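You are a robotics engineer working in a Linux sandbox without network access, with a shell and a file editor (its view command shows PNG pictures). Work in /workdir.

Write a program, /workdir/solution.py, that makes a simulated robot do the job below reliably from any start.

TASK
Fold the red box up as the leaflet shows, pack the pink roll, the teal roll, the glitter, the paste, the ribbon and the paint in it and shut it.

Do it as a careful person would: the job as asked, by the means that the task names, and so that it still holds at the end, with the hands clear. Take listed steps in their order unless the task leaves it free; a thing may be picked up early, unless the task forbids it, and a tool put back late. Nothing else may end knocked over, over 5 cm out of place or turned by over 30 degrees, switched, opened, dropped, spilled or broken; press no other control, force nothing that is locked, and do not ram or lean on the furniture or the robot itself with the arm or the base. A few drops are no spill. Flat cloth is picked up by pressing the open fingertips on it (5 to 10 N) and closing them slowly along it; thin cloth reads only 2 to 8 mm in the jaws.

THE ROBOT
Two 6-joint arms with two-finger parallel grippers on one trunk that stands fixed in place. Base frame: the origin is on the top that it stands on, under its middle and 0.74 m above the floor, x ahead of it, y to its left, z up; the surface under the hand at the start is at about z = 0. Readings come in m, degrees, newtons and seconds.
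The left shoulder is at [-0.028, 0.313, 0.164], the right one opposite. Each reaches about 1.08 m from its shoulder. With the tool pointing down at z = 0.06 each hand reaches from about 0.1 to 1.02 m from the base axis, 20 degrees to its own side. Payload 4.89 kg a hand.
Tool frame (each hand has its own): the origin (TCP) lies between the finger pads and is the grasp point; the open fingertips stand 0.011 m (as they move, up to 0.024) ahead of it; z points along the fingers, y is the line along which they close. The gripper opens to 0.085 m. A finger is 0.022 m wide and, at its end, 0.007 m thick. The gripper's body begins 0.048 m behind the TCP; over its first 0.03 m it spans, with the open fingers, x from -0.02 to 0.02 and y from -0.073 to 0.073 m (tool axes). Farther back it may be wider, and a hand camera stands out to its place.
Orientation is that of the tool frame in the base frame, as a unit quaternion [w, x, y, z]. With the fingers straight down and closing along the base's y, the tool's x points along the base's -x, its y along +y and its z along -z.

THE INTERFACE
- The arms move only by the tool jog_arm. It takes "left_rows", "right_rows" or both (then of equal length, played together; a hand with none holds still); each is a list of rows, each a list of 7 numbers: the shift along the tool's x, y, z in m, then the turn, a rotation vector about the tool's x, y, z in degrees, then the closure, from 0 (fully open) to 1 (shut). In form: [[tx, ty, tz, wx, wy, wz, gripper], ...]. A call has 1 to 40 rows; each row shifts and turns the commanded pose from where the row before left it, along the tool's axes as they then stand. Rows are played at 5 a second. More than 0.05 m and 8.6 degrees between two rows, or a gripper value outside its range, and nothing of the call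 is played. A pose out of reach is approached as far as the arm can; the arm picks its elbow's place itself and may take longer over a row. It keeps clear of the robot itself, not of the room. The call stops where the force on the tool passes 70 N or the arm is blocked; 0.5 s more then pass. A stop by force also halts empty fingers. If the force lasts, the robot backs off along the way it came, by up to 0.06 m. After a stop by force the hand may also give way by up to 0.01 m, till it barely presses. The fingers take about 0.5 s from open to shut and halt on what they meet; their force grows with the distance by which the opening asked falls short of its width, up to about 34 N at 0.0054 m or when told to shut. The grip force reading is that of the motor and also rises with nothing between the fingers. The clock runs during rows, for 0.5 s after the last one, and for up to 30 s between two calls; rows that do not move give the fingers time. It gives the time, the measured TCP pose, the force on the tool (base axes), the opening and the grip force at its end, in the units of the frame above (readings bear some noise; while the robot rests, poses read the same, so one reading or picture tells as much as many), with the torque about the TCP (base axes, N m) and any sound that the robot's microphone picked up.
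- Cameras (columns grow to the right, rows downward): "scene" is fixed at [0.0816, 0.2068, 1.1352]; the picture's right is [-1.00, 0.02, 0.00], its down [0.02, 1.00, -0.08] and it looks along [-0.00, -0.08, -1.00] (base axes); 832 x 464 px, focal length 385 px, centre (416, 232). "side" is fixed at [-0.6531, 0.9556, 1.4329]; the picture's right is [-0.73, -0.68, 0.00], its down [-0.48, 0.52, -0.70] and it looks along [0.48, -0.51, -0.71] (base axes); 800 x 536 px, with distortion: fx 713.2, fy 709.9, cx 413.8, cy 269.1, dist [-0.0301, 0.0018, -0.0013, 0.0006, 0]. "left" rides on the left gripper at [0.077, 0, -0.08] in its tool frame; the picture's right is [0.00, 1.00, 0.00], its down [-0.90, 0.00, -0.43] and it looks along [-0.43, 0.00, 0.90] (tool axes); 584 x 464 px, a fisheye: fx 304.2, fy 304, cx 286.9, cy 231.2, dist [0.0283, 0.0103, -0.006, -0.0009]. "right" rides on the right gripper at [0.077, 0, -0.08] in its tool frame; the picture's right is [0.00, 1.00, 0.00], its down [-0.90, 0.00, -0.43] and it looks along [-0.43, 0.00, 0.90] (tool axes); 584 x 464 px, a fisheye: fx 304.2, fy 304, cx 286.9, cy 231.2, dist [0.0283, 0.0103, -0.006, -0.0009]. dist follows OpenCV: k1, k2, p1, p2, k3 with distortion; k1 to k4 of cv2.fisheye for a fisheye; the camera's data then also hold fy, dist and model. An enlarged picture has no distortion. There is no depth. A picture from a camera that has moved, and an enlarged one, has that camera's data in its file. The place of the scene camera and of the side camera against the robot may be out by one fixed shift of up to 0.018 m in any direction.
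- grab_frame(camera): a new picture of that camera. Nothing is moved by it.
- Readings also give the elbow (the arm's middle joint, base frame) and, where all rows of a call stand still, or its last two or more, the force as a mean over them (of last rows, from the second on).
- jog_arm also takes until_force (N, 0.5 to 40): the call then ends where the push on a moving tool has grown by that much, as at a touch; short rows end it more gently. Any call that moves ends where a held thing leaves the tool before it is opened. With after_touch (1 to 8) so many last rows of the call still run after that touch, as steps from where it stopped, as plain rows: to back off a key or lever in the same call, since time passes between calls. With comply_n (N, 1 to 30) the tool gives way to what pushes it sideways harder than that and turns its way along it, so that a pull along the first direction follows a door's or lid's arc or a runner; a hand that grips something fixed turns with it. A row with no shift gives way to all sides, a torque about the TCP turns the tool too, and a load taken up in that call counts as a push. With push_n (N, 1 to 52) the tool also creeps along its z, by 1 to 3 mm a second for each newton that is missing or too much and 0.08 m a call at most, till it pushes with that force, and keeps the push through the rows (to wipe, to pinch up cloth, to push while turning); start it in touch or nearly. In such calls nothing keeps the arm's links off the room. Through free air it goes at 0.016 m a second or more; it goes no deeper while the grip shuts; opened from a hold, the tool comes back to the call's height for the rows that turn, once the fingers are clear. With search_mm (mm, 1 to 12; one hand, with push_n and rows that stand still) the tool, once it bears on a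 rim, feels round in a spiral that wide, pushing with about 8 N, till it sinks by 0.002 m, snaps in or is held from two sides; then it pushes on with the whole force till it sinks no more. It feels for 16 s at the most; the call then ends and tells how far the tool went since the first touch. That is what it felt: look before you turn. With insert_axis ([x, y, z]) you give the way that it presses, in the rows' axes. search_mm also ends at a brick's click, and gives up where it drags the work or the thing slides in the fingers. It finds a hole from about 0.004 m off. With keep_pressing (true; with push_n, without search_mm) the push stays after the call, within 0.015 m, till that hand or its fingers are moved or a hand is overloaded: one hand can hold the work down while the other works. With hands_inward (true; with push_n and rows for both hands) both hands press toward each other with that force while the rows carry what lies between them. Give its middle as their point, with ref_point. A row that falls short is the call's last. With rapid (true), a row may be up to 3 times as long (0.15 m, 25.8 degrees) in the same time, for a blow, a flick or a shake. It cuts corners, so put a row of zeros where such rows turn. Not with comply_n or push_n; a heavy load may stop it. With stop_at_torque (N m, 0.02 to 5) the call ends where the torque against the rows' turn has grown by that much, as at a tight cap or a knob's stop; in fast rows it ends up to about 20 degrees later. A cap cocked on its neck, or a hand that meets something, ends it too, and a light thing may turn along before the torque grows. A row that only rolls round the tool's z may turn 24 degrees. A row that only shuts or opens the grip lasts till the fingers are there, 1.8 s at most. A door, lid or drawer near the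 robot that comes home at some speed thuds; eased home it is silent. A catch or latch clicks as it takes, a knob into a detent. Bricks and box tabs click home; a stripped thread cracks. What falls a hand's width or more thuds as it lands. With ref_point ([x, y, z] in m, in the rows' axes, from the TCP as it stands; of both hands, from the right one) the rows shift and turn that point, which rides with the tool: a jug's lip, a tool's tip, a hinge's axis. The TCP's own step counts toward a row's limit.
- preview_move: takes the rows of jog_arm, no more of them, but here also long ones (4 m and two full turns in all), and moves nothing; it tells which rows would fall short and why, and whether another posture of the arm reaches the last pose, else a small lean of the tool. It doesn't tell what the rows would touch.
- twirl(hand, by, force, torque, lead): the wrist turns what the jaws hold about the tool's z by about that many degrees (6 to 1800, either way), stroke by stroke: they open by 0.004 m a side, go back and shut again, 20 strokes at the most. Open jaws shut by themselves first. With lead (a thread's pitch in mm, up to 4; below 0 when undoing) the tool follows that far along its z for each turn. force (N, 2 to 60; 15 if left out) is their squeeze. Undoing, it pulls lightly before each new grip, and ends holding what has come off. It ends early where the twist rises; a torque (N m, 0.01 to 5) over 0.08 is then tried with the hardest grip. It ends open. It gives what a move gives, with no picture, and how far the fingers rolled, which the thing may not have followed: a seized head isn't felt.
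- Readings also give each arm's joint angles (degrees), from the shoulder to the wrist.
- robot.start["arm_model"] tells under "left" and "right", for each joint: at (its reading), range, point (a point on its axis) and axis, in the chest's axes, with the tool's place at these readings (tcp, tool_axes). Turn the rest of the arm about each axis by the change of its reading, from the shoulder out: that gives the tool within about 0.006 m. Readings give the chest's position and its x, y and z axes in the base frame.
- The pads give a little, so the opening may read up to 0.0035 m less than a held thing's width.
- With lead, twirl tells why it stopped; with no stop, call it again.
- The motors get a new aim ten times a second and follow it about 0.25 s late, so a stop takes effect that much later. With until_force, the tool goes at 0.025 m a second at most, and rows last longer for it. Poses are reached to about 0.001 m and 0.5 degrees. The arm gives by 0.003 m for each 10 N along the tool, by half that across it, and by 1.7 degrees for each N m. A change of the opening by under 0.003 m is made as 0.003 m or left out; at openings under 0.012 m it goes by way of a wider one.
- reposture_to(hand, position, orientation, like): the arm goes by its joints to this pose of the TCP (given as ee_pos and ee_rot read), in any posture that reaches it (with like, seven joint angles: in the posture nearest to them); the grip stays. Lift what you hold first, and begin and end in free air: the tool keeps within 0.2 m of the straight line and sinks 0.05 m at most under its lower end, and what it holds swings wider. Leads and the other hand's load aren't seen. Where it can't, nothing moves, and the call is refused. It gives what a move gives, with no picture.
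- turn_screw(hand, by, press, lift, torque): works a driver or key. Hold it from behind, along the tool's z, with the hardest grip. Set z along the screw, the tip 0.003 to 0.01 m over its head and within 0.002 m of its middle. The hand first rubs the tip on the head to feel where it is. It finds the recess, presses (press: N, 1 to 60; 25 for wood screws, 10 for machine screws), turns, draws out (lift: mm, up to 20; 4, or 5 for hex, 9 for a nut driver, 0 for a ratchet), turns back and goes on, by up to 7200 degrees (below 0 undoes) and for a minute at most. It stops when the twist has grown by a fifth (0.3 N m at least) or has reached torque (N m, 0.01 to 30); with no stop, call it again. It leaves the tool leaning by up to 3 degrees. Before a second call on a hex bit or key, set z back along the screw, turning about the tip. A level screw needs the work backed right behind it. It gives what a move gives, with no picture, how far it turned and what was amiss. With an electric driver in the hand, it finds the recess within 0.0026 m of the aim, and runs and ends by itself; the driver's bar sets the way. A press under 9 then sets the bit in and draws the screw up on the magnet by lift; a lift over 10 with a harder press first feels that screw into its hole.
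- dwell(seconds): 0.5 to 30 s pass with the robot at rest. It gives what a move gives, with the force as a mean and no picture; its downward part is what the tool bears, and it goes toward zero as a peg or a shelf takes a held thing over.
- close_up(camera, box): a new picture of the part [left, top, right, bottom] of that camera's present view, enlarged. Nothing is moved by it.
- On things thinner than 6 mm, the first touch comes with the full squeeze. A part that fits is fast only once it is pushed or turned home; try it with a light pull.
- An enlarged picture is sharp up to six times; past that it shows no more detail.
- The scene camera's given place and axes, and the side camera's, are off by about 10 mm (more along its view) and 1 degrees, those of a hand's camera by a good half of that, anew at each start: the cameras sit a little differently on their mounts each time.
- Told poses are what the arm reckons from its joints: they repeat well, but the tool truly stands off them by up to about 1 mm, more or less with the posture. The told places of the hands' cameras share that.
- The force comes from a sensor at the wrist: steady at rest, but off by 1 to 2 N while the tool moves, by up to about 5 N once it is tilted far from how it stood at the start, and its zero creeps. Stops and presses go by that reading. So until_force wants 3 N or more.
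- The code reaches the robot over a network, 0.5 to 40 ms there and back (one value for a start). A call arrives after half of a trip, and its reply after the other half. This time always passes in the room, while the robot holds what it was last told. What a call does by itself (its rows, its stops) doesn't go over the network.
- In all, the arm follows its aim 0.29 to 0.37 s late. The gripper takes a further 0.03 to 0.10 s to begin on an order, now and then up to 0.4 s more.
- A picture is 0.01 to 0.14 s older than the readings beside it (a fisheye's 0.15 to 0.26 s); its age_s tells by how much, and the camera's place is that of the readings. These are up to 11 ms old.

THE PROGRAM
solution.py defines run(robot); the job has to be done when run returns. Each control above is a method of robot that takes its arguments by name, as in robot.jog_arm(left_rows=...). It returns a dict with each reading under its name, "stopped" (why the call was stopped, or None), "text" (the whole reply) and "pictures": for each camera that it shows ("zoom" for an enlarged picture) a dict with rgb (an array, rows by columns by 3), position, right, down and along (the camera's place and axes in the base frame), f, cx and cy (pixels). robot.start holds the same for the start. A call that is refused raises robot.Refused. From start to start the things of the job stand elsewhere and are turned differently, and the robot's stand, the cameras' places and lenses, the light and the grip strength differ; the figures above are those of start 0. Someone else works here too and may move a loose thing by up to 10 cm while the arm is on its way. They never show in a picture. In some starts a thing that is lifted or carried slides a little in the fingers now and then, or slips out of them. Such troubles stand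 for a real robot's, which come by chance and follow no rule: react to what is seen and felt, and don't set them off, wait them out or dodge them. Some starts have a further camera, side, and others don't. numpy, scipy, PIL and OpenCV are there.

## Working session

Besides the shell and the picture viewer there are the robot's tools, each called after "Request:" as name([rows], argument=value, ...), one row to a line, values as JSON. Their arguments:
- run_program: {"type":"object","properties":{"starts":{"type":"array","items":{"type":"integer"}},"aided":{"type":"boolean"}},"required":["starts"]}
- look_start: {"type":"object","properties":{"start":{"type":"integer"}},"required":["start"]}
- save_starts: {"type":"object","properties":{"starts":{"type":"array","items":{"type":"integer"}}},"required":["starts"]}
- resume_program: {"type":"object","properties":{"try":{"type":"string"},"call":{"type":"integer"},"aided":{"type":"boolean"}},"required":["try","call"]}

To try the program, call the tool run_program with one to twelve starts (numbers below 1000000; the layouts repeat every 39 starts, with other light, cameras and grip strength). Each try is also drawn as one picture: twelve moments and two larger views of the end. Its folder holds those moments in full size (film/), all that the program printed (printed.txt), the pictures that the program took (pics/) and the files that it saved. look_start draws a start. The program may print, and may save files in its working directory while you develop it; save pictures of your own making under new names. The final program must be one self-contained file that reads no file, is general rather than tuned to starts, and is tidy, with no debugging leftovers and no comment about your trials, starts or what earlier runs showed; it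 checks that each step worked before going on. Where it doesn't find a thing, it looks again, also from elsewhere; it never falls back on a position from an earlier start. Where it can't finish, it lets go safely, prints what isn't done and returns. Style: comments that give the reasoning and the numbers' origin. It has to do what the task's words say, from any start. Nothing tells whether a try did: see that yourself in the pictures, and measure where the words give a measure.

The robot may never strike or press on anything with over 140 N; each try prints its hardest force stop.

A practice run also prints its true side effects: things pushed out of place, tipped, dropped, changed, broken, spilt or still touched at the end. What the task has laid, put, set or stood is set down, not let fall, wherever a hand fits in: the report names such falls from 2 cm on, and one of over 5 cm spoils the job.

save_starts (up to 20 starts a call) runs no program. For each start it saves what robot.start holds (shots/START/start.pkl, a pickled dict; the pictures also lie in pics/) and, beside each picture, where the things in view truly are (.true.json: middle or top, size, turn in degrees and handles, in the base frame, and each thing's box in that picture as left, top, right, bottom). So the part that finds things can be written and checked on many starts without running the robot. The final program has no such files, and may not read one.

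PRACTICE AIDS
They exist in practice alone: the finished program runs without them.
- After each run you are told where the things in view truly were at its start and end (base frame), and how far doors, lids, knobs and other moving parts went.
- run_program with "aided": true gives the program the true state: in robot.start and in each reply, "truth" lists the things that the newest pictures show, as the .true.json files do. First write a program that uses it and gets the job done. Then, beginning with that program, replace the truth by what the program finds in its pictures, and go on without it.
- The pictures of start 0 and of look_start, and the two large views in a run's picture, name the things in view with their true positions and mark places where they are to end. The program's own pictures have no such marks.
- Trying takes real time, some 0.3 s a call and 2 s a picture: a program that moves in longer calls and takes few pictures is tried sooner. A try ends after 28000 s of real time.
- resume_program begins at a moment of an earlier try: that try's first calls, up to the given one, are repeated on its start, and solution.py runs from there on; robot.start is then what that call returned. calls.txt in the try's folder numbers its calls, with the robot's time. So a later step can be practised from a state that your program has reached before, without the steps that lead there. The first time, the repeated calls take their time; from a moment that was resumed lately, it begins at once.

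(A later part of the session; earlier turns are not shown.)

```bash
cd /workdir; cat p3_tray.py
```

```text
# ---------------------------------------------------------------- poses by the box
OTHER = dict(zip(HANDS, HANDS[::-1]))
SIGN = {'left': 1, 'right': -1}
# Where the blank is worked on: here both arms get at all of it, between the post and the leaflet.
BENCH = dict(x=274, y=51, yaw=-9)
WIDE = (20, 14, 8, 4, 2.5, 2)      # mm, round by round, for a fit that starts far off
HOVER = 105       # fingertip height that clears the raised walls
LOCKED = {'front wall': 90, 'wall top': 81, 'inner wall': 99, 'left side': 89, 'right side': 89,
          'left front ear': 90, 'right front ear': 90}
EAR_ANGLES = (*range(92, 70, -4), *range(48, -20, -12))
FRONT_ANGLES = {'front wall': range(0, 96, 4), 'wall top': range(0, 90, 6)}
SETTLE = 4        # seconds for a crease to take its set; it then keeps 0.58 of the angle it was held at


def on_panel(shape, panel, point, axes, gap=0, corner=(0, 0)):
    """Pose that brings the fingertips (or that corner of them, in tool x and y) to a point of a panel."""
    rot, shift = (part[NAMES.index(panel)] for part in frames(shape))
    return Pose(rot @ (point - axes @ vec(*corner, tip_ahead(gap))) + shift, rot @ axes, gap)


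def by_box(shape, point, axes, gap=0, corner=(0, 0)):
    """The same for a point (u, v, height above the table)."""
    return on_panel(shape, 'floor', point - HALF * Z, axes, gap, corner)


def sweep(shape, count, **goal):
    """Shapes in equal steps toward the goal; spaces in the names of creases are written as _."""
    goal = {name.replace('_', ' '): value for name, value in goal.items()}
    return [{**shape, **{n: shape.get(n, 0) + (v - shape.get(n, 0)) * i / count for n, v in goal.items()}}
            for i in range(1, count + 1)]


def through(keys, step):
    """Straight lines from key to key, on which no entry changes by more than this step at a time."""
    return [key for a, b in zip(keys, keys[1:])
            for key in np.linspace(a, b, int(np.abs(np.subtract(a, b)).max() / step) + 2)[1:]]


def search(view, shape, reach, swing):
    """The place and yaw near the given ones at which red lies within the card's outline and not outside it."""
    frame = frames({**shape, 'x': 0, 'y': 0, 'yaw': 0})
    points = np.vstack([place(frame, EDGE_OF[::3], (EDGE_AT + side * EDGE_OUT)[::3]) for side in (-8, 8)])
    weight = np.where(np.isfinite(first_hit(frame, 300 * Z, points, -1, 0)), 1, -1)
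    # Dark things (the post, the fingers) may hide the card, so they count neither way.
    red = np.where(view.red > 0.35 * view.light, 1, -1.0 * (view.light > 150)).astype(np.float32)
    best = vec(shape['x'], shape['y'], shape['yaw'])
    for step, twist, count in ((16, 6, max(reach // 16, swing // 6)), (5, 2, 4)):
        cover = cv2.GaussianBlur(red, (0, 0), step / 3)
        span = np.arange(-count, count + 1)
        shifts = np.array([(x, y, 0) for x in span * step for y in span * step]) + vec(*best[:2], 0)
        yaws = best[2] + span * twist
        score = [view.sample(cover, view.project(shifts[:, None] + points @ turn(Z, a).T)) @ weight for a in yaws]
        i, j = np.unravel_index(np.argmax(score), np.shape(score))
        best = vec(*shifts[j, :2], yaws[i])
    return {**shape, **dict(zip(('x', 'y', 'yaw'), best))}


# ---------------------------------------------------------------- the tray
class Tray:
    """Finds the blank and folds its lower part, steps 2 to 6 of the leaflet."""

    def __init__(self, robot):
        self.robot, self.arms = robot, Arms(robot)
        self.cameras = {hand: Camera(robot.start['pictures'][hand]) for hand in HANDS}
        self.shape = dict(x=200, y=50, yaw=0)      # only the middle of the first search
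        self.calibrated = self.rolled = self.locked = self.splayed = self.closed = False

    def angle(self, crease):
        return self.shape.get(crease, 0)

    def finger(self, point, axes, gap=0, corner=(0, 0)):
        return by_box(self.shape, vec(*point), axes, gap, corner)

    def stands_at(self, spot, within=11):
        off = vec(*[self.shape[k] - spot[k] for k in spot])
        return np.hypot(*off[:2]) < within and abs(off[2]) < 0.45 * within

    def holding(self):
        """Whether the left hand is shut on the double front wall, which is 9.3 mm thick."""
        return self.arms.aim['left'].gap == 0 and 5 < self.arms.measured('left').gap < 16

    def view(self, hand):
        return View(self.robot.grab_frame(camera=hand)['pictures'][hand], self.cameras[hand])

    def track(self, views, unknown=(), calibrate=(), reaches=(7, 3.5, 2)):
        """Fit the shape to these views; unknown maps creases to the angles to try.

        Gives the number of outline points that agree, or 0 if it doesn't fit."""
        shape, free = self.shape, [n for n in NAMES if not (self.locked and n in LOCKED)]
        for creases in unknown:
            if not (self.locked and creases in LOCKED):
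                shape = scan(views, shape, creases, unknown[creases])
        unknown = ', '.join(unknown).split(', ')
        # Ears show only against red and the wall top is too narrow, so their angles are not refined.
        spread = {n: 10 if n in unknown else 2 for n in free
                  if (shape.get(n) or n in unknown) and not n.endswith(('ear', 'top'))}
        mounts = [camera.mount for camera in calibrate]
        shape, agree = fit(views, shape, {'x': 8, 'y': 8, 'yaw': 2, **spread}, calibrate, reaches)
        # Shadows and cut edges make up to 4 % of the points clash, a shift by some centimetres 10 % or more.
        if agree >= 30 and np.concatenate([v.clashes(shape, 10) for v in views]).mean() < 0.08:
            self.shape = shape
            return agree
        for camera, mount in zip(calibrate, mounts):
            camera.mount = mount
        return 0

    def look(self, hands=HANDS, unknown=(), **how):
        if not self.track([self.view(hand) for hand in hands], unknown, **how):
            raise Trouble('the box is not as it should be')

    def survey(self, unknown=(), calibrate=()):
        """Look for the box from high above, if need be from further places. Gives the view."""
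        for at, camera in ((vec(270, 20, 240), 250), (vec(230, -60, 270), 200), (vec(250, 110, 290), 100)):
            self.arms.travel(left=[Pose(at, pointing(camera), 85)], right=[Pose(vec(450, -260, 240), pointing(-40), 30)])
            view, known, fits = self.view('left'), self.shape, []
            for self.shape in (search(view, known, 150, 50), known):      # the search is misled if a crease has given
                fits.append((self.track([view], unknown, calibrate, WIDE), self.shape))
                if fits[-1][0] > 100:
                    break
            agree, self.shape = max(fits, key=lambda fitted: fitted[0])
            if agree > 60:      # from up here even the shut box shows over 100 points
                return view
            self.shape = known
        raise Trouble('the box is not to be seen')

    def withdraw(self):
        """Stand the box level if it is held tipped, and let go of everything."""
        aim, self.shape['pitch'] = self.arms.aim['left'], 0
        if not self.holding() or aim.axes[2, 2] < -cos(4):
            return self.draw_back(*HANDS)
        self.draw_back('right')
        self.arms.go('left', Pose(aim.at + tip_ahead(9) * (aim.axes[:, 2] + Z), pointing(azimuth(aim.axes[:, 0])), 0, 3))
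        self.draw_back('left')

    def draw_back(self, *hands):
        """Open whatever is pinched, then draw the hands back along their fingers and up.

        If there is room, they rise above the lid, whose flap sweeps 215 mm high as it springs back."""
        def way(hand, back, upright, height):
            aim, gap = self.arms.aim[hand], self.arms.measured(hand).gap
            aim = aim.opened(min(85, max(aim.gap, gap + 14)) if gap > 1.5 else 0)
            out = aim.backed(back).slowly(12)
            up = out.moved(Z * max(0, height - out.at[2])).slowly(30)
            if upright and aim.axes[2, 2] < -cos(35):
                up = up._replace(axes=pointing(azimuth(aim.axes[:, 0])))
            return [aim] * 3 + [out, up] * bool(aim.at[2] < 230)

        options = [{hand: way(hand, back, hand in upright, height) for hand in hands}
                   for height in (245, 140)[self.angle('back wall') < 20:] for back in (45, 25, 0) for upright in ('', *HANDS, HANDS)]
        self.arms.move(**max(options, key=lambda option: min(self.arms.plan(option)[1], 0)))

    def ensure(self, done, step, unknown=(), tries=4):
        """Repeat a step till it is seen to be done; after trouble, let go and find the box anew."""
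        lost = False
        for _ in range(tries):
            try:
                if lost:
                    self.withdraw()
                    self.survey(unknown)
                lost = False
                if not done():
                    step()
                if done():
                    return
            except Trouble as trouble:
                print('trying again:', trouble)
                lost = True
        raise Trouble(f'it did not work in {tries} tries')

    def drag_tips(self, shape, z):
        return {'left': by_box(shape, vec(25, -50, z), pointing(120)),
                'right': by_box(shape, vec(225, -50, z + 1), pointing(-60, 10, -45))}

    def calibrate(self):
        """Views of the still flat card from different sides show how the cameras sit on their mounts."""
        views = [self.survey((), [self.cameras['left']])]
        self.arms.travel(**{hand: [pose] for hand, pose in self.drag_tips(self.shape, HOVER).items()})
        self.calibrated = self.track(views + [self.view(hand) for hand in HANDS], (), list(self.cameras.values()), WIDE)

    def to_bench(self):
        """Two fingertips pressed on floor and lid slide and turn the blank to the bench."""
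        for _ in range(3):
            if self.stands_at(BENCH):
                return
            self.arms.travel(**{hand: [pose] for hand, pose in self.drag_tips(self.shape, HOVER).items()})
            self.look()
            # The card creeps under the fingers: it follows some 93 % of their way and 80 % of their turn.
            goal = {k: self.shape[k] + (BENCH[k] - self.shape[k]) / share for k, share in zip(BENCH, (0.92, 0.94, 0.8))}
            start = self.drag_tips(self.shape, 3)
            self.press(start, 13)
            sunk = {hand: self.arms.aim[hand].at - start[hand].at for hand in HANDS}
            way = max(np.linalg.norm(pose.at - start[hand].at) for hand, pose in self.drag_tips(goal, 3).items())
            path = [self.drag_tips(shape, 3) for shape in sweep(self.shape, int(way / 6) + 1, **goal)]
            self.arms.move(1, **{hand: [step[hand].moved(sunk[hand]) for step in path] for hand in HANDS})
            self.let_up(*HANDS)
            self.shape.update(BENCH)
            self.look(reaches=WIDE)

    def press(self, touching, force, **others):
        """Press these hands down from the poses in which they just touch; the arm gives 1 mm for 3 N."""
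        idle = {hand: self.arms.force(hand) for hand in touching}
        self.arms.move(2, **others, **{hand: [pose.moved(5 * Z).slowly(25), pose.moved(-Z * force / 3.3).slowly(4)]
                                       for hand, pose in touching.items()})
        for hand in touching:
            for _ in range(3):
                missing = force - (self.arms.force(hand) - idle[hand])[2]
                if abs(missing) < force / 4:
                    break
                self.arms.go(hand, self.arms.aim[hand].moved(-Z * np.clip(missing / 3, -4, 3)), rest=2)
            else:
                raise Trouble('the card is not under the finger')

    def rise(self, hand):
        aim = self.arms.aim[hand]
        return [aim.moved(12 * Z).slowly(6), aim.moved(Z * max(12, HOVER + 25 - aim.at[2]))]

    def let_up(self, *hands):
        self.arms.move(2, **{hand: self.rise(hand) for hand in hands})

    def begin(self, hand, start, holder, force=20, push=None):
        """Bring one hand over its start and hold the floor down with the other, after a last look.

        start and holder give the poses for the shape as it then is; push is the way the card will be pushed."""
        arms, other = self.arms, OTHER[hand]
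        self.to_bench()
        arms.travel(**{hand: [start().moved(HOVER * Z)], other: [holder().moved(HOVER * Z)]})
        self.look()
        idle = arms.force(other)
        self.press({other: holder()}, force, **{hand: [start().slowly(25)]})
        if push is not None:
            # A pressing arm also shoves sideways (it gives 1 mm for 5 N there); turn that against the push.
            astray = arms.force(other) - idle - 6 * turn(Z, self.shape['yaw']) @ push
            arms.go(other, arms.aim[other].moved(astray * (X + Y) / 5))

    def holder(self, u, v, camera, lean, toward):
        """The holding hand leans away from the other one, and so touches with a corner."""
        return lambda: self.finger((u, v, 3 + 9 * sin(lean)), pointing(camera, lean, toward))

    def peg(self, crease, out, camera_in=False):
        """Poses of the shut fingers, narrow side first, with their leading corner r out from a crease and z up."""
        axes = pointing(azimuth(out) + 180 * camera_in, 1.5, azimuth(-out))
        return lambda r, z: self.finger(crease + r * out + z * Z, axes, corner=(11 if camera_in else -11, 0))

    def swing_up(self, hand, peg, depth, push, angle):
        """Stand the peg on the table, push it against a flat panel's cut edge and let friction carry that up.

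        The crease wants 3.5 N at the edge and the pads' friction is 0.6; the push has a reserve for
        the 1 mm (5 N) by which the arm may stray from the arc."""
        arms, clear = self.arms, depth + 4
        idle, outward = arms.force(hand), unit(peg(1, 0).at - peg(0, 0).at)
        for z in (-1, -2.5, -4):
            # The table is hard: met at more than 5 mm a second, it stops the arm.
            arms.go(hand, peg(clear, z + 3.5).slowly(2.5), peg(clear, z).slowly(0.9), rest=2)
            if (weight := (arms.force(hand) - idle)[2]) > 1.5:
                break
        z += (weight - 1) / 3.5      # barely on the table: under more than 6 N the tip would judder as it slides
        r = depth - 1.5
        arms.go(hand, peg(clear, z), peg(r, z).slowly(1.5), rest=2)
        while (missing := push - (arms.force(hand) - idle) @ outward) > 1.5 and r > depth - 7:
            r -= np.clip(missing / 4.5, 0.5, 2)
            arms.go(hand, peg(r, z), rest=2)
        arms.go(hand, *[peg(r - depth * (1 - cos(a)) + 0.7 * sin(a), z + (depth - 2) * sin(a))
                        for a in (3, *range(7, angle + 1, 6))])

    def carry_up(self, hand, peg, r, z, give, angle):
        """The same for an edge that is already z above the table; the radius gives that much under the load."""
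        below, radius, first = min(z - 3, 15), np.hypot(r, z), azimuth((r, z))
        arc = [(radius - np.interp(a - first, (0, 15), (1.5, give)), a) for a in np.arange(first, angle, 4)]
        self.arms.go(hand, peg(r + 5, z - below).slowly(25), peg(r, z - below).slowly(3),
                     *[peg(c * cos(a), c * sin(a) - below) for c, a in arc])

    def fold_side(self, hand):
        """Step 2. It has to end nearly upright, or its ears would stand far above the wall top. From 135
        degrees on they bear on the card, and much past 144 they would be bent backward."""
        s, name = SIGN[hand], hand + ' side'
        peg = self.peg(vec(-55 if s > 0 else 52, FLOOR_V * s, 0), s * Y, s > 0)
        # The holder stands nearly in line with the push, or the blank would turn about it.
        holder = self.holder(-35, -55, -40, 20, -60) if s > 0 else self.holder(45, 40, 140, 16, 145)
        self.begin(hand, lambda: peg(WALL + 4, 5), holder, 32, -s * Y)

        def face(a):
            return peg(38 * cos(a) + HALF * sin(a), HALF + 38 * sin(a) - HALF * cos(a)).slowly(6)

        if self.angle(name) < 9:
            self.swing_up(hand, peg, WALL, 15, 55)
        else:
            self.carry_up(hand, peg, WALL * cos(self.angle(name)), WALL * sin(self.angle(name)), 2.5, 62)
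        self.arms.go(hand, peg(15, 37).slowly(5), *map(face, np.linspace(90, 144, 9)))
        self.arms.wait(SETTLE)
        self.arms.go(hand, *[face(a).slowly(12) for a in np.linspace(144, 80, 5)[1:]], peg(25, 42).slowly(15))
        self.let_up(*HANDS)
        self.look(unknown={name: range(0, 100, 5), f'{hand} front ear': range(0, -45, -10), f'{hand} back ear': range(0, -45, -10)})

    def fold_ear(self, side, end):
        """Step 3. The left hand sweeps the front ears in, the right hand the back ones."""
        s, a = SIGN[side], -1 if end == 'front' else 1
        hand = 'left' if a < 0 else 'right'
        lean, toward = (12, 0) if a < 0 else (6 * (s > 0), -90)      # off the post, or off the leaflet

        def behind(angle, gap=0):
            """The finger behind the ear, 36 mm from its crease and 20 up; it is 22 by 26 thick there."""
            wall = turn(X, -s * (90 - self.angle(side + ' side')))
            axes = pointing(-90 * a, np.interp(angle, (0, 80), (lean, 0)), toward)
            along, out = wall @ vec(a * cos(angle), -s * sin(angle), 0), wall @ vec(a * sin(angle), s * cos(angle), 0)
            thick = 11 * abs(out @ axes[:, 0]) + 13 * abs(out @ axes[:, 1]) + max(0, 30 * out @ axes[:, 2])
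            crease = vec(EAR_U * a, FLOOR_V * s, HALF) + 20 * wall @ Z
            return self.finger(crease + 36 * along + (thick + HALF + gap) * out, axes)

        def beside(u, v):
            return self.finger((u, (v + 23 * sin(lean)) * s, 28), pointing(-90, lean, toward)).slowly(15)

        name = f'{side} {end} ear'
        holder = self.holder(55, -15 * s, 0, 22, 0) if a < 0 else self.holder(-28, -25 * s, 150, 20, 160)
        self.begin(hand, lambda: behind(-10, 7), holder)
        # A back ear that stands less than square would wedge the back wall, so it is swept farther.
        self.arms.go(hand, *map(behind, range(-2, 150 if end == 'front' else 160, 10)))
        self.arms.wait(SETTLE - 1)
        self.arms.go(hand, *map(behind, np.linspace(125, 60, 4)))
        if end == 'back':
            # The sweeps drag the side back by some 8 degrees, where friction in its crease keeps it.
            self.arms.go(hand, beside(108, 118), beside(55, 118), beside(55, 97).slowly(6), rest=1)
            self.arms.go(hand, beside(55, 112).slowly(6))
            self.shape[side + ' side'] += 6
        self.let_up(*HANDS)
        self.look(unknown={name: EAR_ANGLES})

    def front_edge(self):
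        """How far out from the front crease and how high the inner wall's cut edge lies."""
        frame = frames({**self.shape, 'x': 0, 'y': 0, 'yaw': 0})
        u, _, z = place(frame, [NAMES.index('inner wall')], vec(-FLOOR_U - FRONT_REACH, 0, -HALF)[None])[0]
        return -u - FLOOR_U, z

    def raise_front(self):
        """Step 4. Lifted by its far edge, the whole front would kink and slip off the peg. So the
        inner wall is first given a slight set, till the peg can stand well below that edge."""
        peg, inner = self.peg(vec(-FLOOR_U, 30, 0), -X, True), FRONT_REACH - WALL
        self.begin('left', lambda: peg(FRONT_REACH + 4, 5), self.holder(35, 25, 0, 22, 0), 30, X)
        for _ in range(3):
            if self.front_edge()[1] > 8:
                break
            idle = self.arms.force('left')
            self.swing_up('left', lambda r, z: peg(WALL + r, z), inner, 13, 43)
            self.arms.wait(SETTLE - 1)
            # An edge that has come along bears on the peg with 4 to 15 N, and then keeps a set of 15 degrees.
            if np.linalg.norm(self.arms.force('left') - idle) > 3:
                self.shape['wall top'] = 15
            self.arms.go('left', peg(FRONT_REACH + 4, 34).slowly(6), peg(FRONT_REACH + 4, 8).slowly(13), rest=2)
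        self.carry_up('left', peg, *self.front_edge(), 5, 64)
        self.arms.go('left', peg(20, 76).slowly(6), peg(-8, 76).slowly(6))
        self.arms.wait(SETTLE - 2)
        self.arms.go('left', peg(65, 72).slowly(15), peg(70, 120), rest=2)
        # The box is still held down, so only this crease needs a look.
        views = [self.view('left')]
        self.shape = fit(views, scan(views, self.shape, 'front wall', range(0, 80, 3)), {'front wall': 10})[0]
        if self.angle('front wall') < 30:
            raise Trouble('the front wall has not come up')

    def roll_front(self):
        """Steps 5 and 6. Shut fingers lay the inner wall over the ears (an open finger would curl up
        under that load); then one pushes it down inside while the other keeps the front wall up."""
        def inner(u, z, gap=0, lean=0):
            """The pad of the inner finger at u and z."""
            return self.finger((u, 12, z), pointing(90, lean, 180), gap, (0, gap / 2))

        def path(*keys):
            """Short steps through these keys, so that the fingers keep time with the arm."""
            return [inner(*key) for key in through(keys, 4.5)]

        arms = self.arms
        if self.angle('front wall') < 30:
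            self.raise_front()
        else:
            self.begin('left', lambda: inner(-150, 72), self.holder(35, 25, 0, 22, 0), 25)
        # Should a try fail, the next one takes the other way.
        self.rolled, self.shape['inner wall'], idle = not self.rolled, 60, arms.force('left')
        if self.rolled:
            arms.go('left', inner(-150, 120), inner(-150, 72).slowly(25), inner(-105, 80).slowly(10),
                    *path((-105, 80), (-78, 90), (-65, 88), (-53, 82), (-44, 72), (-39, 60), (-38, 54)))
            if (arms.force('left') - idle)[2] < 5:      # it takes some 25 N there
                raise Trouble('the inner wall is not under the finger')
            # Pressed straight down, the ears would jam; rocking the wall lets them slide and draw the sides up.
            arms.go('left', *path((-38, 54), (-50, 55), (-38, 51), (-50, 53), (-58, 62)), rest=1)
            way = [(-58, 62, 0, 0), (-58, 62, 46, 5), (-58, 61, 50, 25)]
        else:
            # Once rolled, the front wall rests at 52 degrees with the inner wall like a roof: reach round both.
            way = [(-62, 100, 62, 25), (-62, 60, 62, 25), (-55, 58, 50, 25)]
            arms.go('left', inner(-150, 115), inner(*way[0]).slowly(20), rest=2)
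        arms.go('left', *path(*way, (-40, 50, 38, 25), (-45, 35, 31, 13), (-47, 24, 28, 0)), rest=1)
        # The hand rises as it shuts, so that the tabs can ride over the floor to their slots.
        arms.heard = ''
        arms.go('left', *[inner(gap - 73.5, z, gap) for gap, z in ((22, 23), (17, 24.5), (13, 25.5)) for _ in range(2)],
                inner(-63.7, 25.5, 9.3).opened(0), rest=3)
        if not self.holding():
            raise Trouble('the front wall is not in the fingers')
        self.rolled = True
        # The other hand presses on the wall top. The squeeze keeps the tabs over their slots, but also
        # holds the inner wall up by friction; so it is eased, at last to the finished wall's 9.6 mm.
        top = self.finger((-67, -66, 57), pointing(-90, 20, -90), corner=(11, 0))
        arms.go('right', *self.rise('right'), top.moved(vec(30, -20, 45)), top.moved(20 * Z))
        self.press({'right': top}, 36, left=[inner(-63.7, 21, 9.3).opened(0).slowly(2)])
        for gap in (6.5, 9.6, 0, 9.6):
            if 'click' not in arms.heard:
                arms.move(2, left=[arms.aim['left'].opened(gap)], right=[arms.aim['right'].moved(-3 * Z * (gap == 6.5))])
        arms.go('left', *[inner(-56, 24, 25)] * 2, inner(-56, 70, 25).slowly(20))
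        self.let_up(*HANDS)
        # Only the tabs keep the front wall upright; without them it springs back to about 52 degrees.
        self.shape.update(LOCKED if 'click' in arms.heard else {'front wall': 52, 'wall top': 22})
        self.look(unknown={'front wall': range(90, 30, -6)} if 'click' in arms.heard else FRONT_ANGLES)
        self.locked = 'click' in arms.heard and self.angle('front wall') > 80
        if self.locked:
            self.shape.update(LOCKED)
```

```bash
cd /workdir; cat p4_lid.py p6_run.py
```

```text
# ---------------------------------------------------------------- the lid
# Where the box is put for each part of the lid, so that the right hand's swing clears walls and shelf.
ALONG, ACROSS = dict(x=262, y=62, yaw=-8), dict(x=262, y=80, yaw=-84)
SHUT = {'back wall': 88, 'lid': 92, 'flap': 85, 'left back ear': 90, 'right back ear': 90}
AJAR = {'back wall': 86, 'lid': 75, 'flap': 90}      # the flap's edge stands on the front wall
# A lid at rest either has its flap at the front wall or has sprung far back.
LID_ANGLES = {'flap, lid, back wall': [(85, lid, 88) for lid in range(92, 70, -4)]
                                      + [(56, lid, wall) for lid in range(0, 60, 6) for wall in range(24, 64, 4)]}
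ASIDE = pointing(-90, 28, -90)      # the right hand on the lid leans away from the left one
KEEPS = 0.586      # share of the angle that a crease keeps after it was held there
# How far each part is bent, and the least that it must keep. The wings have to stay square to the lid;
# the flap has to flare, so that it will bear on the front wall.
FOLDS = (('right wing', 156, 70), ('left wing', 156, 70), ('flap', 100, 42))


def pinch(shape, crease):
    """The right hand's pose on a wing or the flap. It comes in aslant to the crease, so that it stays
    clear of the lid when the part is bent far over."""
    if crease == 'flap':
        at, along, slant = vec(280, -40, 0), Y, 42
    else:
        at, along, slant = vec(222, 114 * PANELS[crease][2][1], 0), X, 45
    z = -cos(slant) * along - sin(slant) * vec(*PANELS[crease][2], 0)
    return on_panel(shape, crease, at, np.c_[np.cross(Z, z), Z, z], 3).opened(0)


class Box(Tray):
    """Steps 7 to 9. The left hand holds the box by its front wall, the right one folds."""

    def handle(self):
        return self.finger((-68.3, 0, 18), pointing(90), 9)

    def take(self):
        if self.holding():
            return
        self.arms.travel(left=[self.handle().opened(30).moved(90 * Z)], right=self.right_aside())
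        self.look(['left'])
        grip = self.handle().opened(30)
        self.arms.go('left', grip.moved(45 * Z), grip.slowly(15), grip.opened(0), rest=3)
        if not self.holding():
            raise Trouble('the front wall is not in the fingers')

    def let_go(self):
        if self.holding():
            loose = self.arms.aim['left'].opened(24)
            self.arms.go('left', loose, loose, loose, loose.moved(45 * Z).slowly(15), loose.moved(100 * Z))

    def right_aside(self):
        aim = self.arms.aim['right']
        return [aim.moved(Z * max(0, 150 - aim.at[2])), Pose(vec(450, -260, 150), pointing(-40), 30)]

    def steer(self, count, pinched=None, **goal):
        """Lead the held box to the goal in so many rows; the right hand goes along with what it pinches."""
        shapes, grip = sweep(self.shape, count, **goal), self.arms.aim['left']
        was, there = (part[0] for part in frames(self.shape))
        floors = [(rots[0] @ was.T, shifts[0]) for rots, shifts in map(frames, shapes)]
        ways = {'left': [Pose(rot @ (grip.at - there) + shift, rot @ grip.axes) for rot, shift in floors]}
        if pinched:
            ways['right'] = [pinch(shape, pinched) for shape in shapes]
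        self.arms.move(**ways)
        self.shape = shapes[-1]

    def carry(self, spot, pitch=0):
        self.take()
        if pitch or not self.stands_at(spot):
            way = max(np.hypot(self.shape['x'] - spot['x'], self.shape['y'] - spot['y']) / 12,
                      abs(self.shape['yaw'] - spot['yaw']) / 6, pitch / 5)
            self.steer(int(way) + 1, **spot, pitch=pitch)

    def fold_pinched(self, crease, peak):
        """Step 8 for one part. A lid that still lies flat is tipped up with the box, so that
        a finger gets under it, and its back wall is raised first (step 7)."""
        arms, flat = self.arms, self.angle('back wall') < 20
        self.bring(spot := ALONG if crease == 'right wing' else ACROSS)
        self.carry(spot, 26 - self.angle('back wall') if flat else 0)

        def before():
            return pinch(self.shape, crease).opened(40 if flat else 30).backed(50)

        if flat:      # it droops under its own weight
            self.shape['back wall'] = self.angle('back wall') - 4
        arms.travel(right=[before().moved(20 * Z), before()])
        if not flat:
            self.look(unknown={'back wall': self.angle('back wall') + np.arange(-12, 13, 3)})
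        arms.go('right', before(), before().backed(-50).slowly(15), pinch(self.shape, crease), rest=3)
        if not 1.5 < arms.measured('right').gap < 5:
            raise Trouble(f'the {crease} is not in the fingers')
        if flat:
            self.steer(6, crease, pitch=0, back_wall=26)
            self.steer(10, crease, back_wall=90)
            arms.wait(SETTLE - 1)
            self.steer(5, crease, back_wall=55)
        self.steer(20, crease, back_wall=40 if crease == 'flap' else 48, **{crease: peak})
        arms.wait(SETTLE)
        self.steer(9, crease, back_wall=45, **{crease: peak * KEEPS})
        loose = arms.aim['right'].opened(16)
        arms.go('right', loose, loose, loose, loose.backed(42).slowly(15), rest=2)
        # The flap's moment gives the lid's crease a slight set too; the hand that bends a wing brushes the flap back.
        self.shape.update({'lid': 5} if crease == 'flap' else {'flap': -9})
        self.look(unknown={'back wall': range(0, 64, 3), crease: np.arange(peak * KEEPS, -10, -6)})
        # Seen edge on, a part may seem steeper than a crease can keep it.
        self.shape[crease] = min(self.angle(crease), peak * KEEPS)

    def bring(self, spot):
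        if not self.stands_at(spot):
            self.arms.travel(right=self.right_aside())
            self.carry(spot)

    def astride(self, wall, lid, flap, off=0):
        """The right hand, half open, astride the flap's crease: one fingertip on the flap and, from when the
        lid has come over far enough, the other on the lid. So neither needs friction to do its part."""
        gap, lean = 32, np.clip(145 - wall - lid, -16, 25)      # the wrist has no room to lean more
        down = gap * sin(min(35, 180 - lean - wall - lid)) - HALF
        tilt = wall + lid + flap + lean
        off += 7 * max(0, sin(tilt))      # at first it is the outer edge of the 7 mm tip that touches
        shape = {**self.shape, 'back wall': wall, 'lid': lid, 'flap': flap}
        return on_panel(shape, 'flap', vec(PANELS['flap'][1][0] + down, -32, -HALF - off),
                        turn(Y, tilt) @ ASIDE, gap, (11, gap / 2))

    def tuck(self):
        """Lead the back wall up and the lid over, and bend the flap in past the front wall."""
        def lead(*keys):
            """Whether the lid comes along freely: that takes 4 N, but over 20 where a part stands on a wall."""
            self.arms.go('right', *[self.astride(*key) for key in through([keys[0], *keys], 3.5)], rest=2)
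            return (self.arms.force('right') - idle)[2] < 12

        def ahead(*keys):
            return [self.lid(), *[key for key in keys if sum(key[:2]) > self.lid_angle()]]

        # With the lid at 130 degrees, the wings enter between the sides with 2 mm to spare.
        idle, way = self.arms.force('right'), ahead((78, 27, 59), (86, 45, 72), (85, 55, 85))
        if way[1:] and not lead(*way):
            lead(*way[::-1])
            self.splayed = True
            raise Trouble('a wing does not go in')
        self.shape.update(zip(('back wall', 'lid', 'flap'), way[-1]))
        # The flap's edge passes the wall top with the lid at 162 degrees and has to be bent past 92 by then. It lags
        # the fingers by some 7 degrees; bent more than it must be, it would lose the spring that holds the lid.
        for bend in (111, 121, 131):
            free = lead(*ahead((85, 60, 92), (85, 69, bend), (85, 77, bend), (86, 83, 96)))
            self.shape.update(AJAR)
            if free:
                return
        raise Trouble('the flap does not go in')

    def shut(self):
        """Step 9. There is no latch: the flap's spring against the front wall is what keeps the lid shut."""
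        arms = self.arms

        def holder():
            return self.finger((-68, 48, 55), pointing(172, 12, 140), corner=(-9, 0))

        def on_lid(z, lean=6, gap=0):
            return self.finger((-42, -32, z), turn(Y, lean) @ ASIDE, gap, (11, 0))

        def start():
            return on_lid(110) if tucked else self.astride(*self.lid(), 12)

        if self.splayed:
            for crease, peak, _ in FOLDS:
                self.fold_pinched(crease, peak)
            self.splayed = False
        tucked = self.lid_angle() > 168
        if self.lid_angle() < 150:
            self.bring(ALONG)
        self.let_go()
        arms.travel(left=[holder().moved(50 * Z)], right=[*self.right_aside(), start().backed(40)])
        self.look(unknown={'back wall': self.angle('back wall') + np.arange(-9, 10, 3)})
        self.press({'left': holder()}, 28, right=[start().slowly(15)])
        if not tucked:
            self.tuck()
            # One fingertip stays on the lid while the other swings up over its edge; then they can shut.
            arms.go('right', on_lid(80, 22, 32).slowly(4), *[on_lid(80, 22)] * 3)
        # The lid bottoms some 4 mm below the rim, where flap and wings stand on the floor.
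        arms.move(limit=25, right=[on_lid(75).slowly(5), on_lid(50.5).slowly(3)])
        arms.wait(SETTLE)
        self.let_up(*HANDS)
        self.shape.update(SHUT)
        arms.travel(left=[self.finger((-30, 30, 220), pointing(172), 85)], right=[self.finger((40, -130, 150), pointing(-60, 28, -60))])
        self.look(unknown=LID_ANGLES)
        self.closed = self.lid_angle() > 175

    def lid(self):
        if self.lid_angle() > 150:      # the back wall is hidden then, but can only stand against the ears
            return [AJAR['back wall'], self.lid_angle() - AJAR['back wall'], AJAR['flap']]
        return [self.angle(crease) for crease in ('back wall', 'lid', 'flap')]

    def lid_angle(self):
        return self.angle('back wall') + self.angle('lid')


# ---------------------------------------------------------------- the job
def steps(job):
    """What is to be done, in the order of the leaflet and the task: its name, and the arguments of ensure."""
    def fold(crease, least, step, angles):
        return f'folding the {crease}', lambda: job.angle(crease) >= least, step, angles

    yield 'finding the box', lambda: job.calibrated, job.calibrate
    for side in HANDS:
        yield fold(side + ' side', 65, lambda: job.fold_side(side), {side + ' side': range(0, 95, 4)})
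    for side, end in (('left', 'front'), ('right', 'front'), ('right', 'back'), ('left', 'back')):
        yield fold(f'{side} {end} ear', 60, lambda: job.fold_ear(side, end), {f'{side} {end} ear': EAR_ANGLES})
    yield 'locking the front wall', lambda: job.locked, job.roll_front, FRONT_ANGLES, 6
    for crease, peak, least in FOLDS:
        yield fold(crease, least, lambda: job.fold_pinched(crease, peak), {'back wall': range(0, 64, 3), crease: np.arange(0, peak * KEEPS, 6)})
    # The second round finds nothing to do unless the last look into the box has missed a good.
    for name in 2 * [*GOODS]:
        yield f'packing the {name}', lambda: job.packed(name), lambda: job.pack(name), (), 8
    yield 'shutting the lid', lambda: job.closed, job.shut, LID_ANGLES


def run(robot):
    job, done = Job(robot), set()
    todo = steps(job)
    for name, *step in todo:
        try:
            job.ensure(*step)
            done.add(name)
        except (Trouble, robot.Refused) as trouble:
            print(f'Not done: {name} ({trouble})', *dict.fromkeys(rest[0] for rest in todo if rest[0] not in {name, *done}), sep=', ')
            try:
                job.withdraw()
            except (Trouble, robot.Refused) as trouble:
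                print('The hands could not be drawn back:', trouble)
            return
    print('The box is folded, packed and shut.')
```

```bash
cd /workdir; cat p5_goods.py
```

```text
# ---------------------------------------------------------------- the goods
class Good(NamedTuple):
    hue: tuple        # of its own colour, in degrees; none for white
    ring: tuple       # radii on its top between which that colour lies
    bare: tuple       # and between which it doesn't
    rim: tuple        # radii of the sharpest circles on its top; none for the oblong paint
    width: float      # across the fingers
    slot: tuple       # u and v of its place in the box, and the azimuth from there to the box's middle
    leans: tuple      # of the hand toward that middle, at which the wrist clears the leaflet


# Sizes in mm, measured in the pictures. The slots leave 6 mm between goods and fingers, and stay clear
# of flap and wings. The fingers are 28 mm thick at the walls' height, so they close along the nearest wall.
GOODS = {'pink roll': Good((308, 345), (9, 18), (30, 36), (21,), 42, (2, 57, -90), (0, 11, 21)),
         'teal roll': Good((148, 188), (9, 18), (30, 36), (21,), 42, (2, -57, 90), (0, 11, 21)),
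         'glitter': Good((215, 236), (17, 19), (0, 12), (15.5, 19.5), 39, (-36, 28, 0), (0, 11)),
         'paste': Good((), (15, 18), (0, 7), (19.5,), 39, (-36, -28, 0), (0, 11)),
         'ribbon': Good((37, 65), (8, 15), (30, 36), (20,), 40, (42, 31, 180), (0, 11, 21)),
         'paint': Good((255, 300), (9, 17), (30, 36), (), 46, (44, -27, 180), (11, 21))}
TALL = 18.5                        # all of them are about this high
BOARD, FLOOR = 8, 2 * HALF         # heights of the cork board and of the box's floor


class Spot(NamedTuple):
    at: np.ndarray        # middle of the underside
    yaw: float            # of the paint's long side


def on_circle(radius, count=24):
    angles = np.arange(count) * 360 / count
    return radius * np.c_[cos(angles), sin(angles), np.zeros(count)]


def colours(view, points):
    uv = view.project(points).astype(np.float32)
    return cv2.remap(view.rgb, uv, None, cv2.INTER_LINEAR) * view.inside(uv)[..., None]


def likeness(rgb, good):
    """For each pixel of a top view at 1 mm a pixel: how much it looks like the middle of this good, 0 to 1."""
    hue, tint, light = np.moveaxis(cv2.cvtColor(rgb, cv2.COLOR_RGB2HSV), -1, 0)
    radius = np.hypot(*np.mgrid[-36:37, -36:37])

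    def mean(image, inner, outer):
        ring = ((radius >= inner) & (radius <= outer)).astype(np.float32)
        return cv2.filter2D(image.astype(np.float32), -1, ring / ring.sum())

    if good.hue:
        own = (hue > good.hue[0]) & (hue < good.hue[1]) & (tint > (0.22 if good.rim else 0.1)) & (light > 30)
        return mean(cv2.dilate(np.uint8(own), None), *good.ring) - 2 * mean(own, *good.bare)
    # The table is pale too, but the paste is whiter than what lies round it, on every side, and bears dark print,
    # unless glare washes that out.
    level = cv2.GaussianBlur(np.log(rgb.min(2) + 10), (0, 0), 1.5)
    steps = [np.roll(level, np.int32(15 * way[:2]), (0, 1)) - np.roll(level, np.int32(24 * way[:2]), (0, 1)) for way in on_circle(1, 16)]
    printed = (mean(level, *good.ring) - mean(level, *good.bare) > 0.05) | (mean(light, *good.bare) > 190)
    return (np.clip(np.array(steps) / 0.15, -1, 1).mean(0) * mean((tint < 0.2) & (light > 60), *good.ring)) ** 3 * printed


def top_edge(good, yaw, eye):
    """Points along the sharp outline of a good's top, and the way out at each; the eye is counted from its middle."""
    if good.rim:
        return np.vstack([on_circle(radius) for radius in good.rim]), np.tile(on_circle(1), (len(good.rim), 1))
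    out = np.repeat(on_circle(1, 4), 6, 0)
    points = (out + np.cross(Z, out) * np.tile(np.linspace(-0.8, 0.8, 6), 4)[:, None]) * vec(23, 17, 0)
    points, out = points @ turn(Z, yaw).T, out @ turn(Z, yaw).T
    # The paint is of one colour, so where a side is in view, the sharp edge is that side's foot.
    return points - TALL * Z * (((eye - points) * out).sum(1, keepdims=True) > 0), out


def contrast(good, inner, outer):
    """How sharp an edge is between these colours. For the paint only the step from purple (0.1 or more) counts."""
    if good.rim:
        return np.sqrt(abs(inner - outer).sum(2) / (inner + outer + 10).sum(2))
    inner, outer = (np.clip(rgb @ vec(0, -1, 1) / (rgb.sum(2) + 10), 0, 0.1) for rgb in (inner, outer))
    return inner - outer


def find(view, good, near, reach, least):
    """Where this view shows the good within reach of a place, or None."""
    span = slice(-reach - 36, reach + 37)
    grid = np.stack(np.mgrid[span, span, :1], -1)[:, :, 0] + vec(*near[:2], BOARD + TALL)
    within = np.s_[36:-36, 36:-36]
    score = (likeness(colours(view, grid), good) * (grid[..., 0] > -30))[within]      # the table ends at x = -50
    if score.max() < least:
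        return None
    top, eye = grid[within].reshape(-1, 3)[score.argmax()], view.eye()
    # What it stands on gives its height: cork is orange, card red, the table grey.
    hue, tint, _ = cv2.cvtColor(colours(view, (top - TALL * Z + on_circle(32))[None]), cv2.COLOR_RGB2HSV)[0].T
    cork, card = ((tint > 0.3) & (abs((hue - h + 180) % 360 - 180) < 11) for h in (27, 2))
    foot = BOARD if cork.mean() > 0.3 else FLOOR if card.mean() > 0.3 else 0
    top, yaw = eye + (top - eye) * (eye[2] - foot - TALL) / (eye[2] - top[2]), 0
    for step, yaws in ((1.5 if good.rim else 2.2, np.arange(0, 180, 6)), (0.5, np.arange(-4, 5))):
        middles = top + step * np.stack(np.mgrid[-4:5, -4:5, :1], -1).reshape(-1, 1, 3)
        yaws = [0] if good.rim else yaw + yaws
        sharpness = []
        for points, out in (top_edge(good, a, eye - top) for a in yaws):
            inner, outer = (colours(view, middles + points + side * out) for side in (-1.5, 1.5))
            sharpness.append(contrast(good, inner, outer).sum(1))
        i, j = np.unravel_index(np.argmax(sharpness), np.shape(sharpness))
        top, yaw = middles[j, 0], yaws[i]
    return Spot(top - TALL * Z, yaw)


def around(good, spot, camera, lean, play=20):
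    """The fingers round a good, 3 mm above what it stands on. They lean only about their closing line."""
    axes = pointing(camera, lean, camera)
    pad = spot.at + Z * (3 + 11 * abs(sin(lean)) + 5)      # the place on the pads 5 mm from their tips
    return Pose(pad - axes[:, 2] * (tip_ahead(good.width) - 5), axes, good.width + play)


# The right arm waits turned far to the left, or its shoulder would overhang the goods.
WAITING = Pose(vec(474, -15, 320), pointing(-130, 25, 142))
ABOVE = 75 * Z      # from a grip up to where the good clears the walls
NEAR = 28 * Z       # and to where the fingertips just clear the other goods


class Job(Box):
    """The left hand packs the goods."""

    def __init__(self, robot):
        super().__init__(robot)
        self.spots = {}

    def on_floor(self, u, v):
        return vec(self.shape['x'], self.shape['y'], FLOOR) + turn(Z, self.shape['yaw']) @ vec(u, v, 0)

    def slot(self, name):
        return Spot(self.on_floor(*GOODS[name].slot[:2]), 0)

    def packed(self, name):
        return name in self.spots and np.linalg.norm((self.spots[name].at - self.slot(name).at)[:2]) < 12

    def clear(self):
        """The way up for the left hand, if it is still among the things."""
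        aim = self.arms.aim['left']
        return [aim.moved(Z * (95 - aim.at[2])).slowly(23)] if aim.at[2] < 75 else []

    def spy(self, pose, names, near, reach):
        self.arms.travel(left=[*self.clear(), pose], right=[WAITING])
        view = self.view('left')
        for name in names:
            # Goods in full view score 0.85 and more, other things under 0.45. One that is half hidden
            # is placed badly, and so must not replace what is known.
            if spot := find(view, GOODS[name], near, reach, 0.92 if name in self.spots else 0.6):
                self.spots[name] = spot

    def seek(self, name):
        """Look over the table for all goods whose places are not known, from further places if this one is missing."""
        for at, camera in ((vec(180, -40, 265), 182), (vec(125, -65, 270), 42), (vec(210, 70, 260), 0)):
            if name not in self.spots:
                self.spy(Pose(at, pointing(camera), 85), GOODS.keys() - self.spots.keys(), vec(190, -60), 280)
        if name not in self.spots:
            raise Trouble(f'the {name} is not to be seen')

    def inspect(self, name):
        """Look into the box with the camera right above it, for this good and for those packed before."""
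        axes = pointing(azimuth(self.arms.aim['left'].axes[:, 0]))
        names = [name, *filter(self.packed, GOODS)]
        self.spots = {n: spot for n, spot in self.spots.items() if n not in names}
        self.spy(Pose(self.on_floor(0, 0) + 130 * Z - 50 * axes[:, 0], axes, 70), names, self.on_floor(0, 0), 100)

    def grip_for(self, name):
        """The camera's azimuth, the lean and the fingers' play with the most room for picking this good up.

        In the box the hand may lean only toward the middle, which settles the camera's azimuth there."""
        good, spot = GOODS[name], self.spots[name]
        card = place(frames(self.shape), EDGE_OF, EDGE_AT)
        card = np.vstack([card] + [card[EDGE_OF == 0] + z * Z for z in (17, 34)])      # edges, and the walls' faces
        things = np.vstack([np.c_[card, 0 * card[:, 0]]] + [[*(s.at + 12 * Z), 24] for n, s in self.spots.items() if n != name])
        options = []
        for camera in np.arange(-45, 290, 15) if good.rim else (spot.yaw + vec(90, 270) + 50) % 360 - 50:
            for lean, way in [(sign * lean, way) for lean in good.leans for sign, way in ((1, 0), (-1, 180))]:
                pose = around(good, spot, camera, lean)
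                reach = min(30, *(clearance({'left': p, 'right': WAITING}) for p in (pose, pose.moved(ABOVE))))
                laid = (self.shape['yaw'] + good.slot[2] + way + 50) % 360 - 50
                for play in (20, 9):
                    fingers = np.array([[*pose.at + pose.axes @ vec(0, side * ((good.width + play) / 2 + out), ahead), 11]
                                        for side in (1, -1) for out, ahead in ((-2, 10), (8, -10), (20, -30))])
                    worth = min(reach, 4 * between(fingers, things)) + play - abs(lean) / 4 - abs(laid - camera) / 30
                    options.append((worth, camera, lean, play, laid))
        return max(options)[1:]

    def gripping(self, name):
        return self.arms.aim['left'].gap == 0 and abs(self.arms.measured('left').gap - GOODS[name].width + 1) < 5

    def set_down(self, name, grip):
        loose = grip.opened(GOODS[name].width + 7)
        self.arms.go('left', grip.moved(ABOVE).slowly(25), grip.moved(NEAR).slowly(21), grip.moved(4 * Z).slowly(8),
                     grip.moved(-Z).slowly(2.5), grip, loose, loose, loose, loose.moved(30 * Z).slowly(15), loose.moved(ABOVE))

    def pack(self, name):
        arms, good = self.arms, GOODS[name]
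        self.bring(ALONG)
        self.let_go()
        self.seek(name)
        if self.packed(name):
            return
        camera, lean, play, laid = self.grip_for(name)
        planned = {n: spot for n, spot in self.spots.items() if not self.packed(n)}
        grip = around(good, self.spots.pop(name), camera, lean, play)
        arms.travel(left=[*self.clear(), grip.moved(ABOVE)], right=[WAITING])
        # The last look is from close by; glare and the hand's shadow are gone from a second place.
        for pose in (grip.moved(NEAR).slowly(20), grip.moved(ABOVE + 30 * Z - 45 * grip.axes[:, 0])):
            if name not in self.spots:
                self.spy(pose, planned, planned[name].at, 120)
        if name not in self.spots:
            return
        twist = (self.spots[name].yaw - planned[name].yaw + 90) % 180 - 90
        if abs(twist) > 10 or any(np.linalg.norm(self.spots[n].at - planned[n].at) > 15 for n in planned):
            return      # something was moved meanwhile, so the grip needs a new plan
        grip = around(good, self.spots.pop(name), camera + twist, lean, play)
        arms.move(limit=5, left=[grip.moved(NEAR), grip.slowly(2.5)])      # just above the force sensor's error
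        arms.go('left', grip.opened(0), rest=2)
        if not self.gripping(name):
            return arms.go('left', grip, grip, grip.moved(ABOVE).slowly(23))
        try:
            arms.go('left', grip.opened(0).moved(ABOVE).slowly(23),
                    around(good, self.slot(name), laid, lean).opened(0).moved(ABOVE).slowly(25), rest=2)
            self.look()
            if not self.stands_at(ALONG, 16) or not self.gripping(name):
                raise Trouble(f'the box has moved or the {name} is lost')
            self.set_down(name, around(good, self.slot(name), laid, lean).opened(0))
        except Trouble:
            if self.gripping(name):      # back to where it came from, so that the hand is free
                arms.go('left', *self.clear())
                self.set_down(name, grip.opened(0))
            raise
        self.inspect(name)
```

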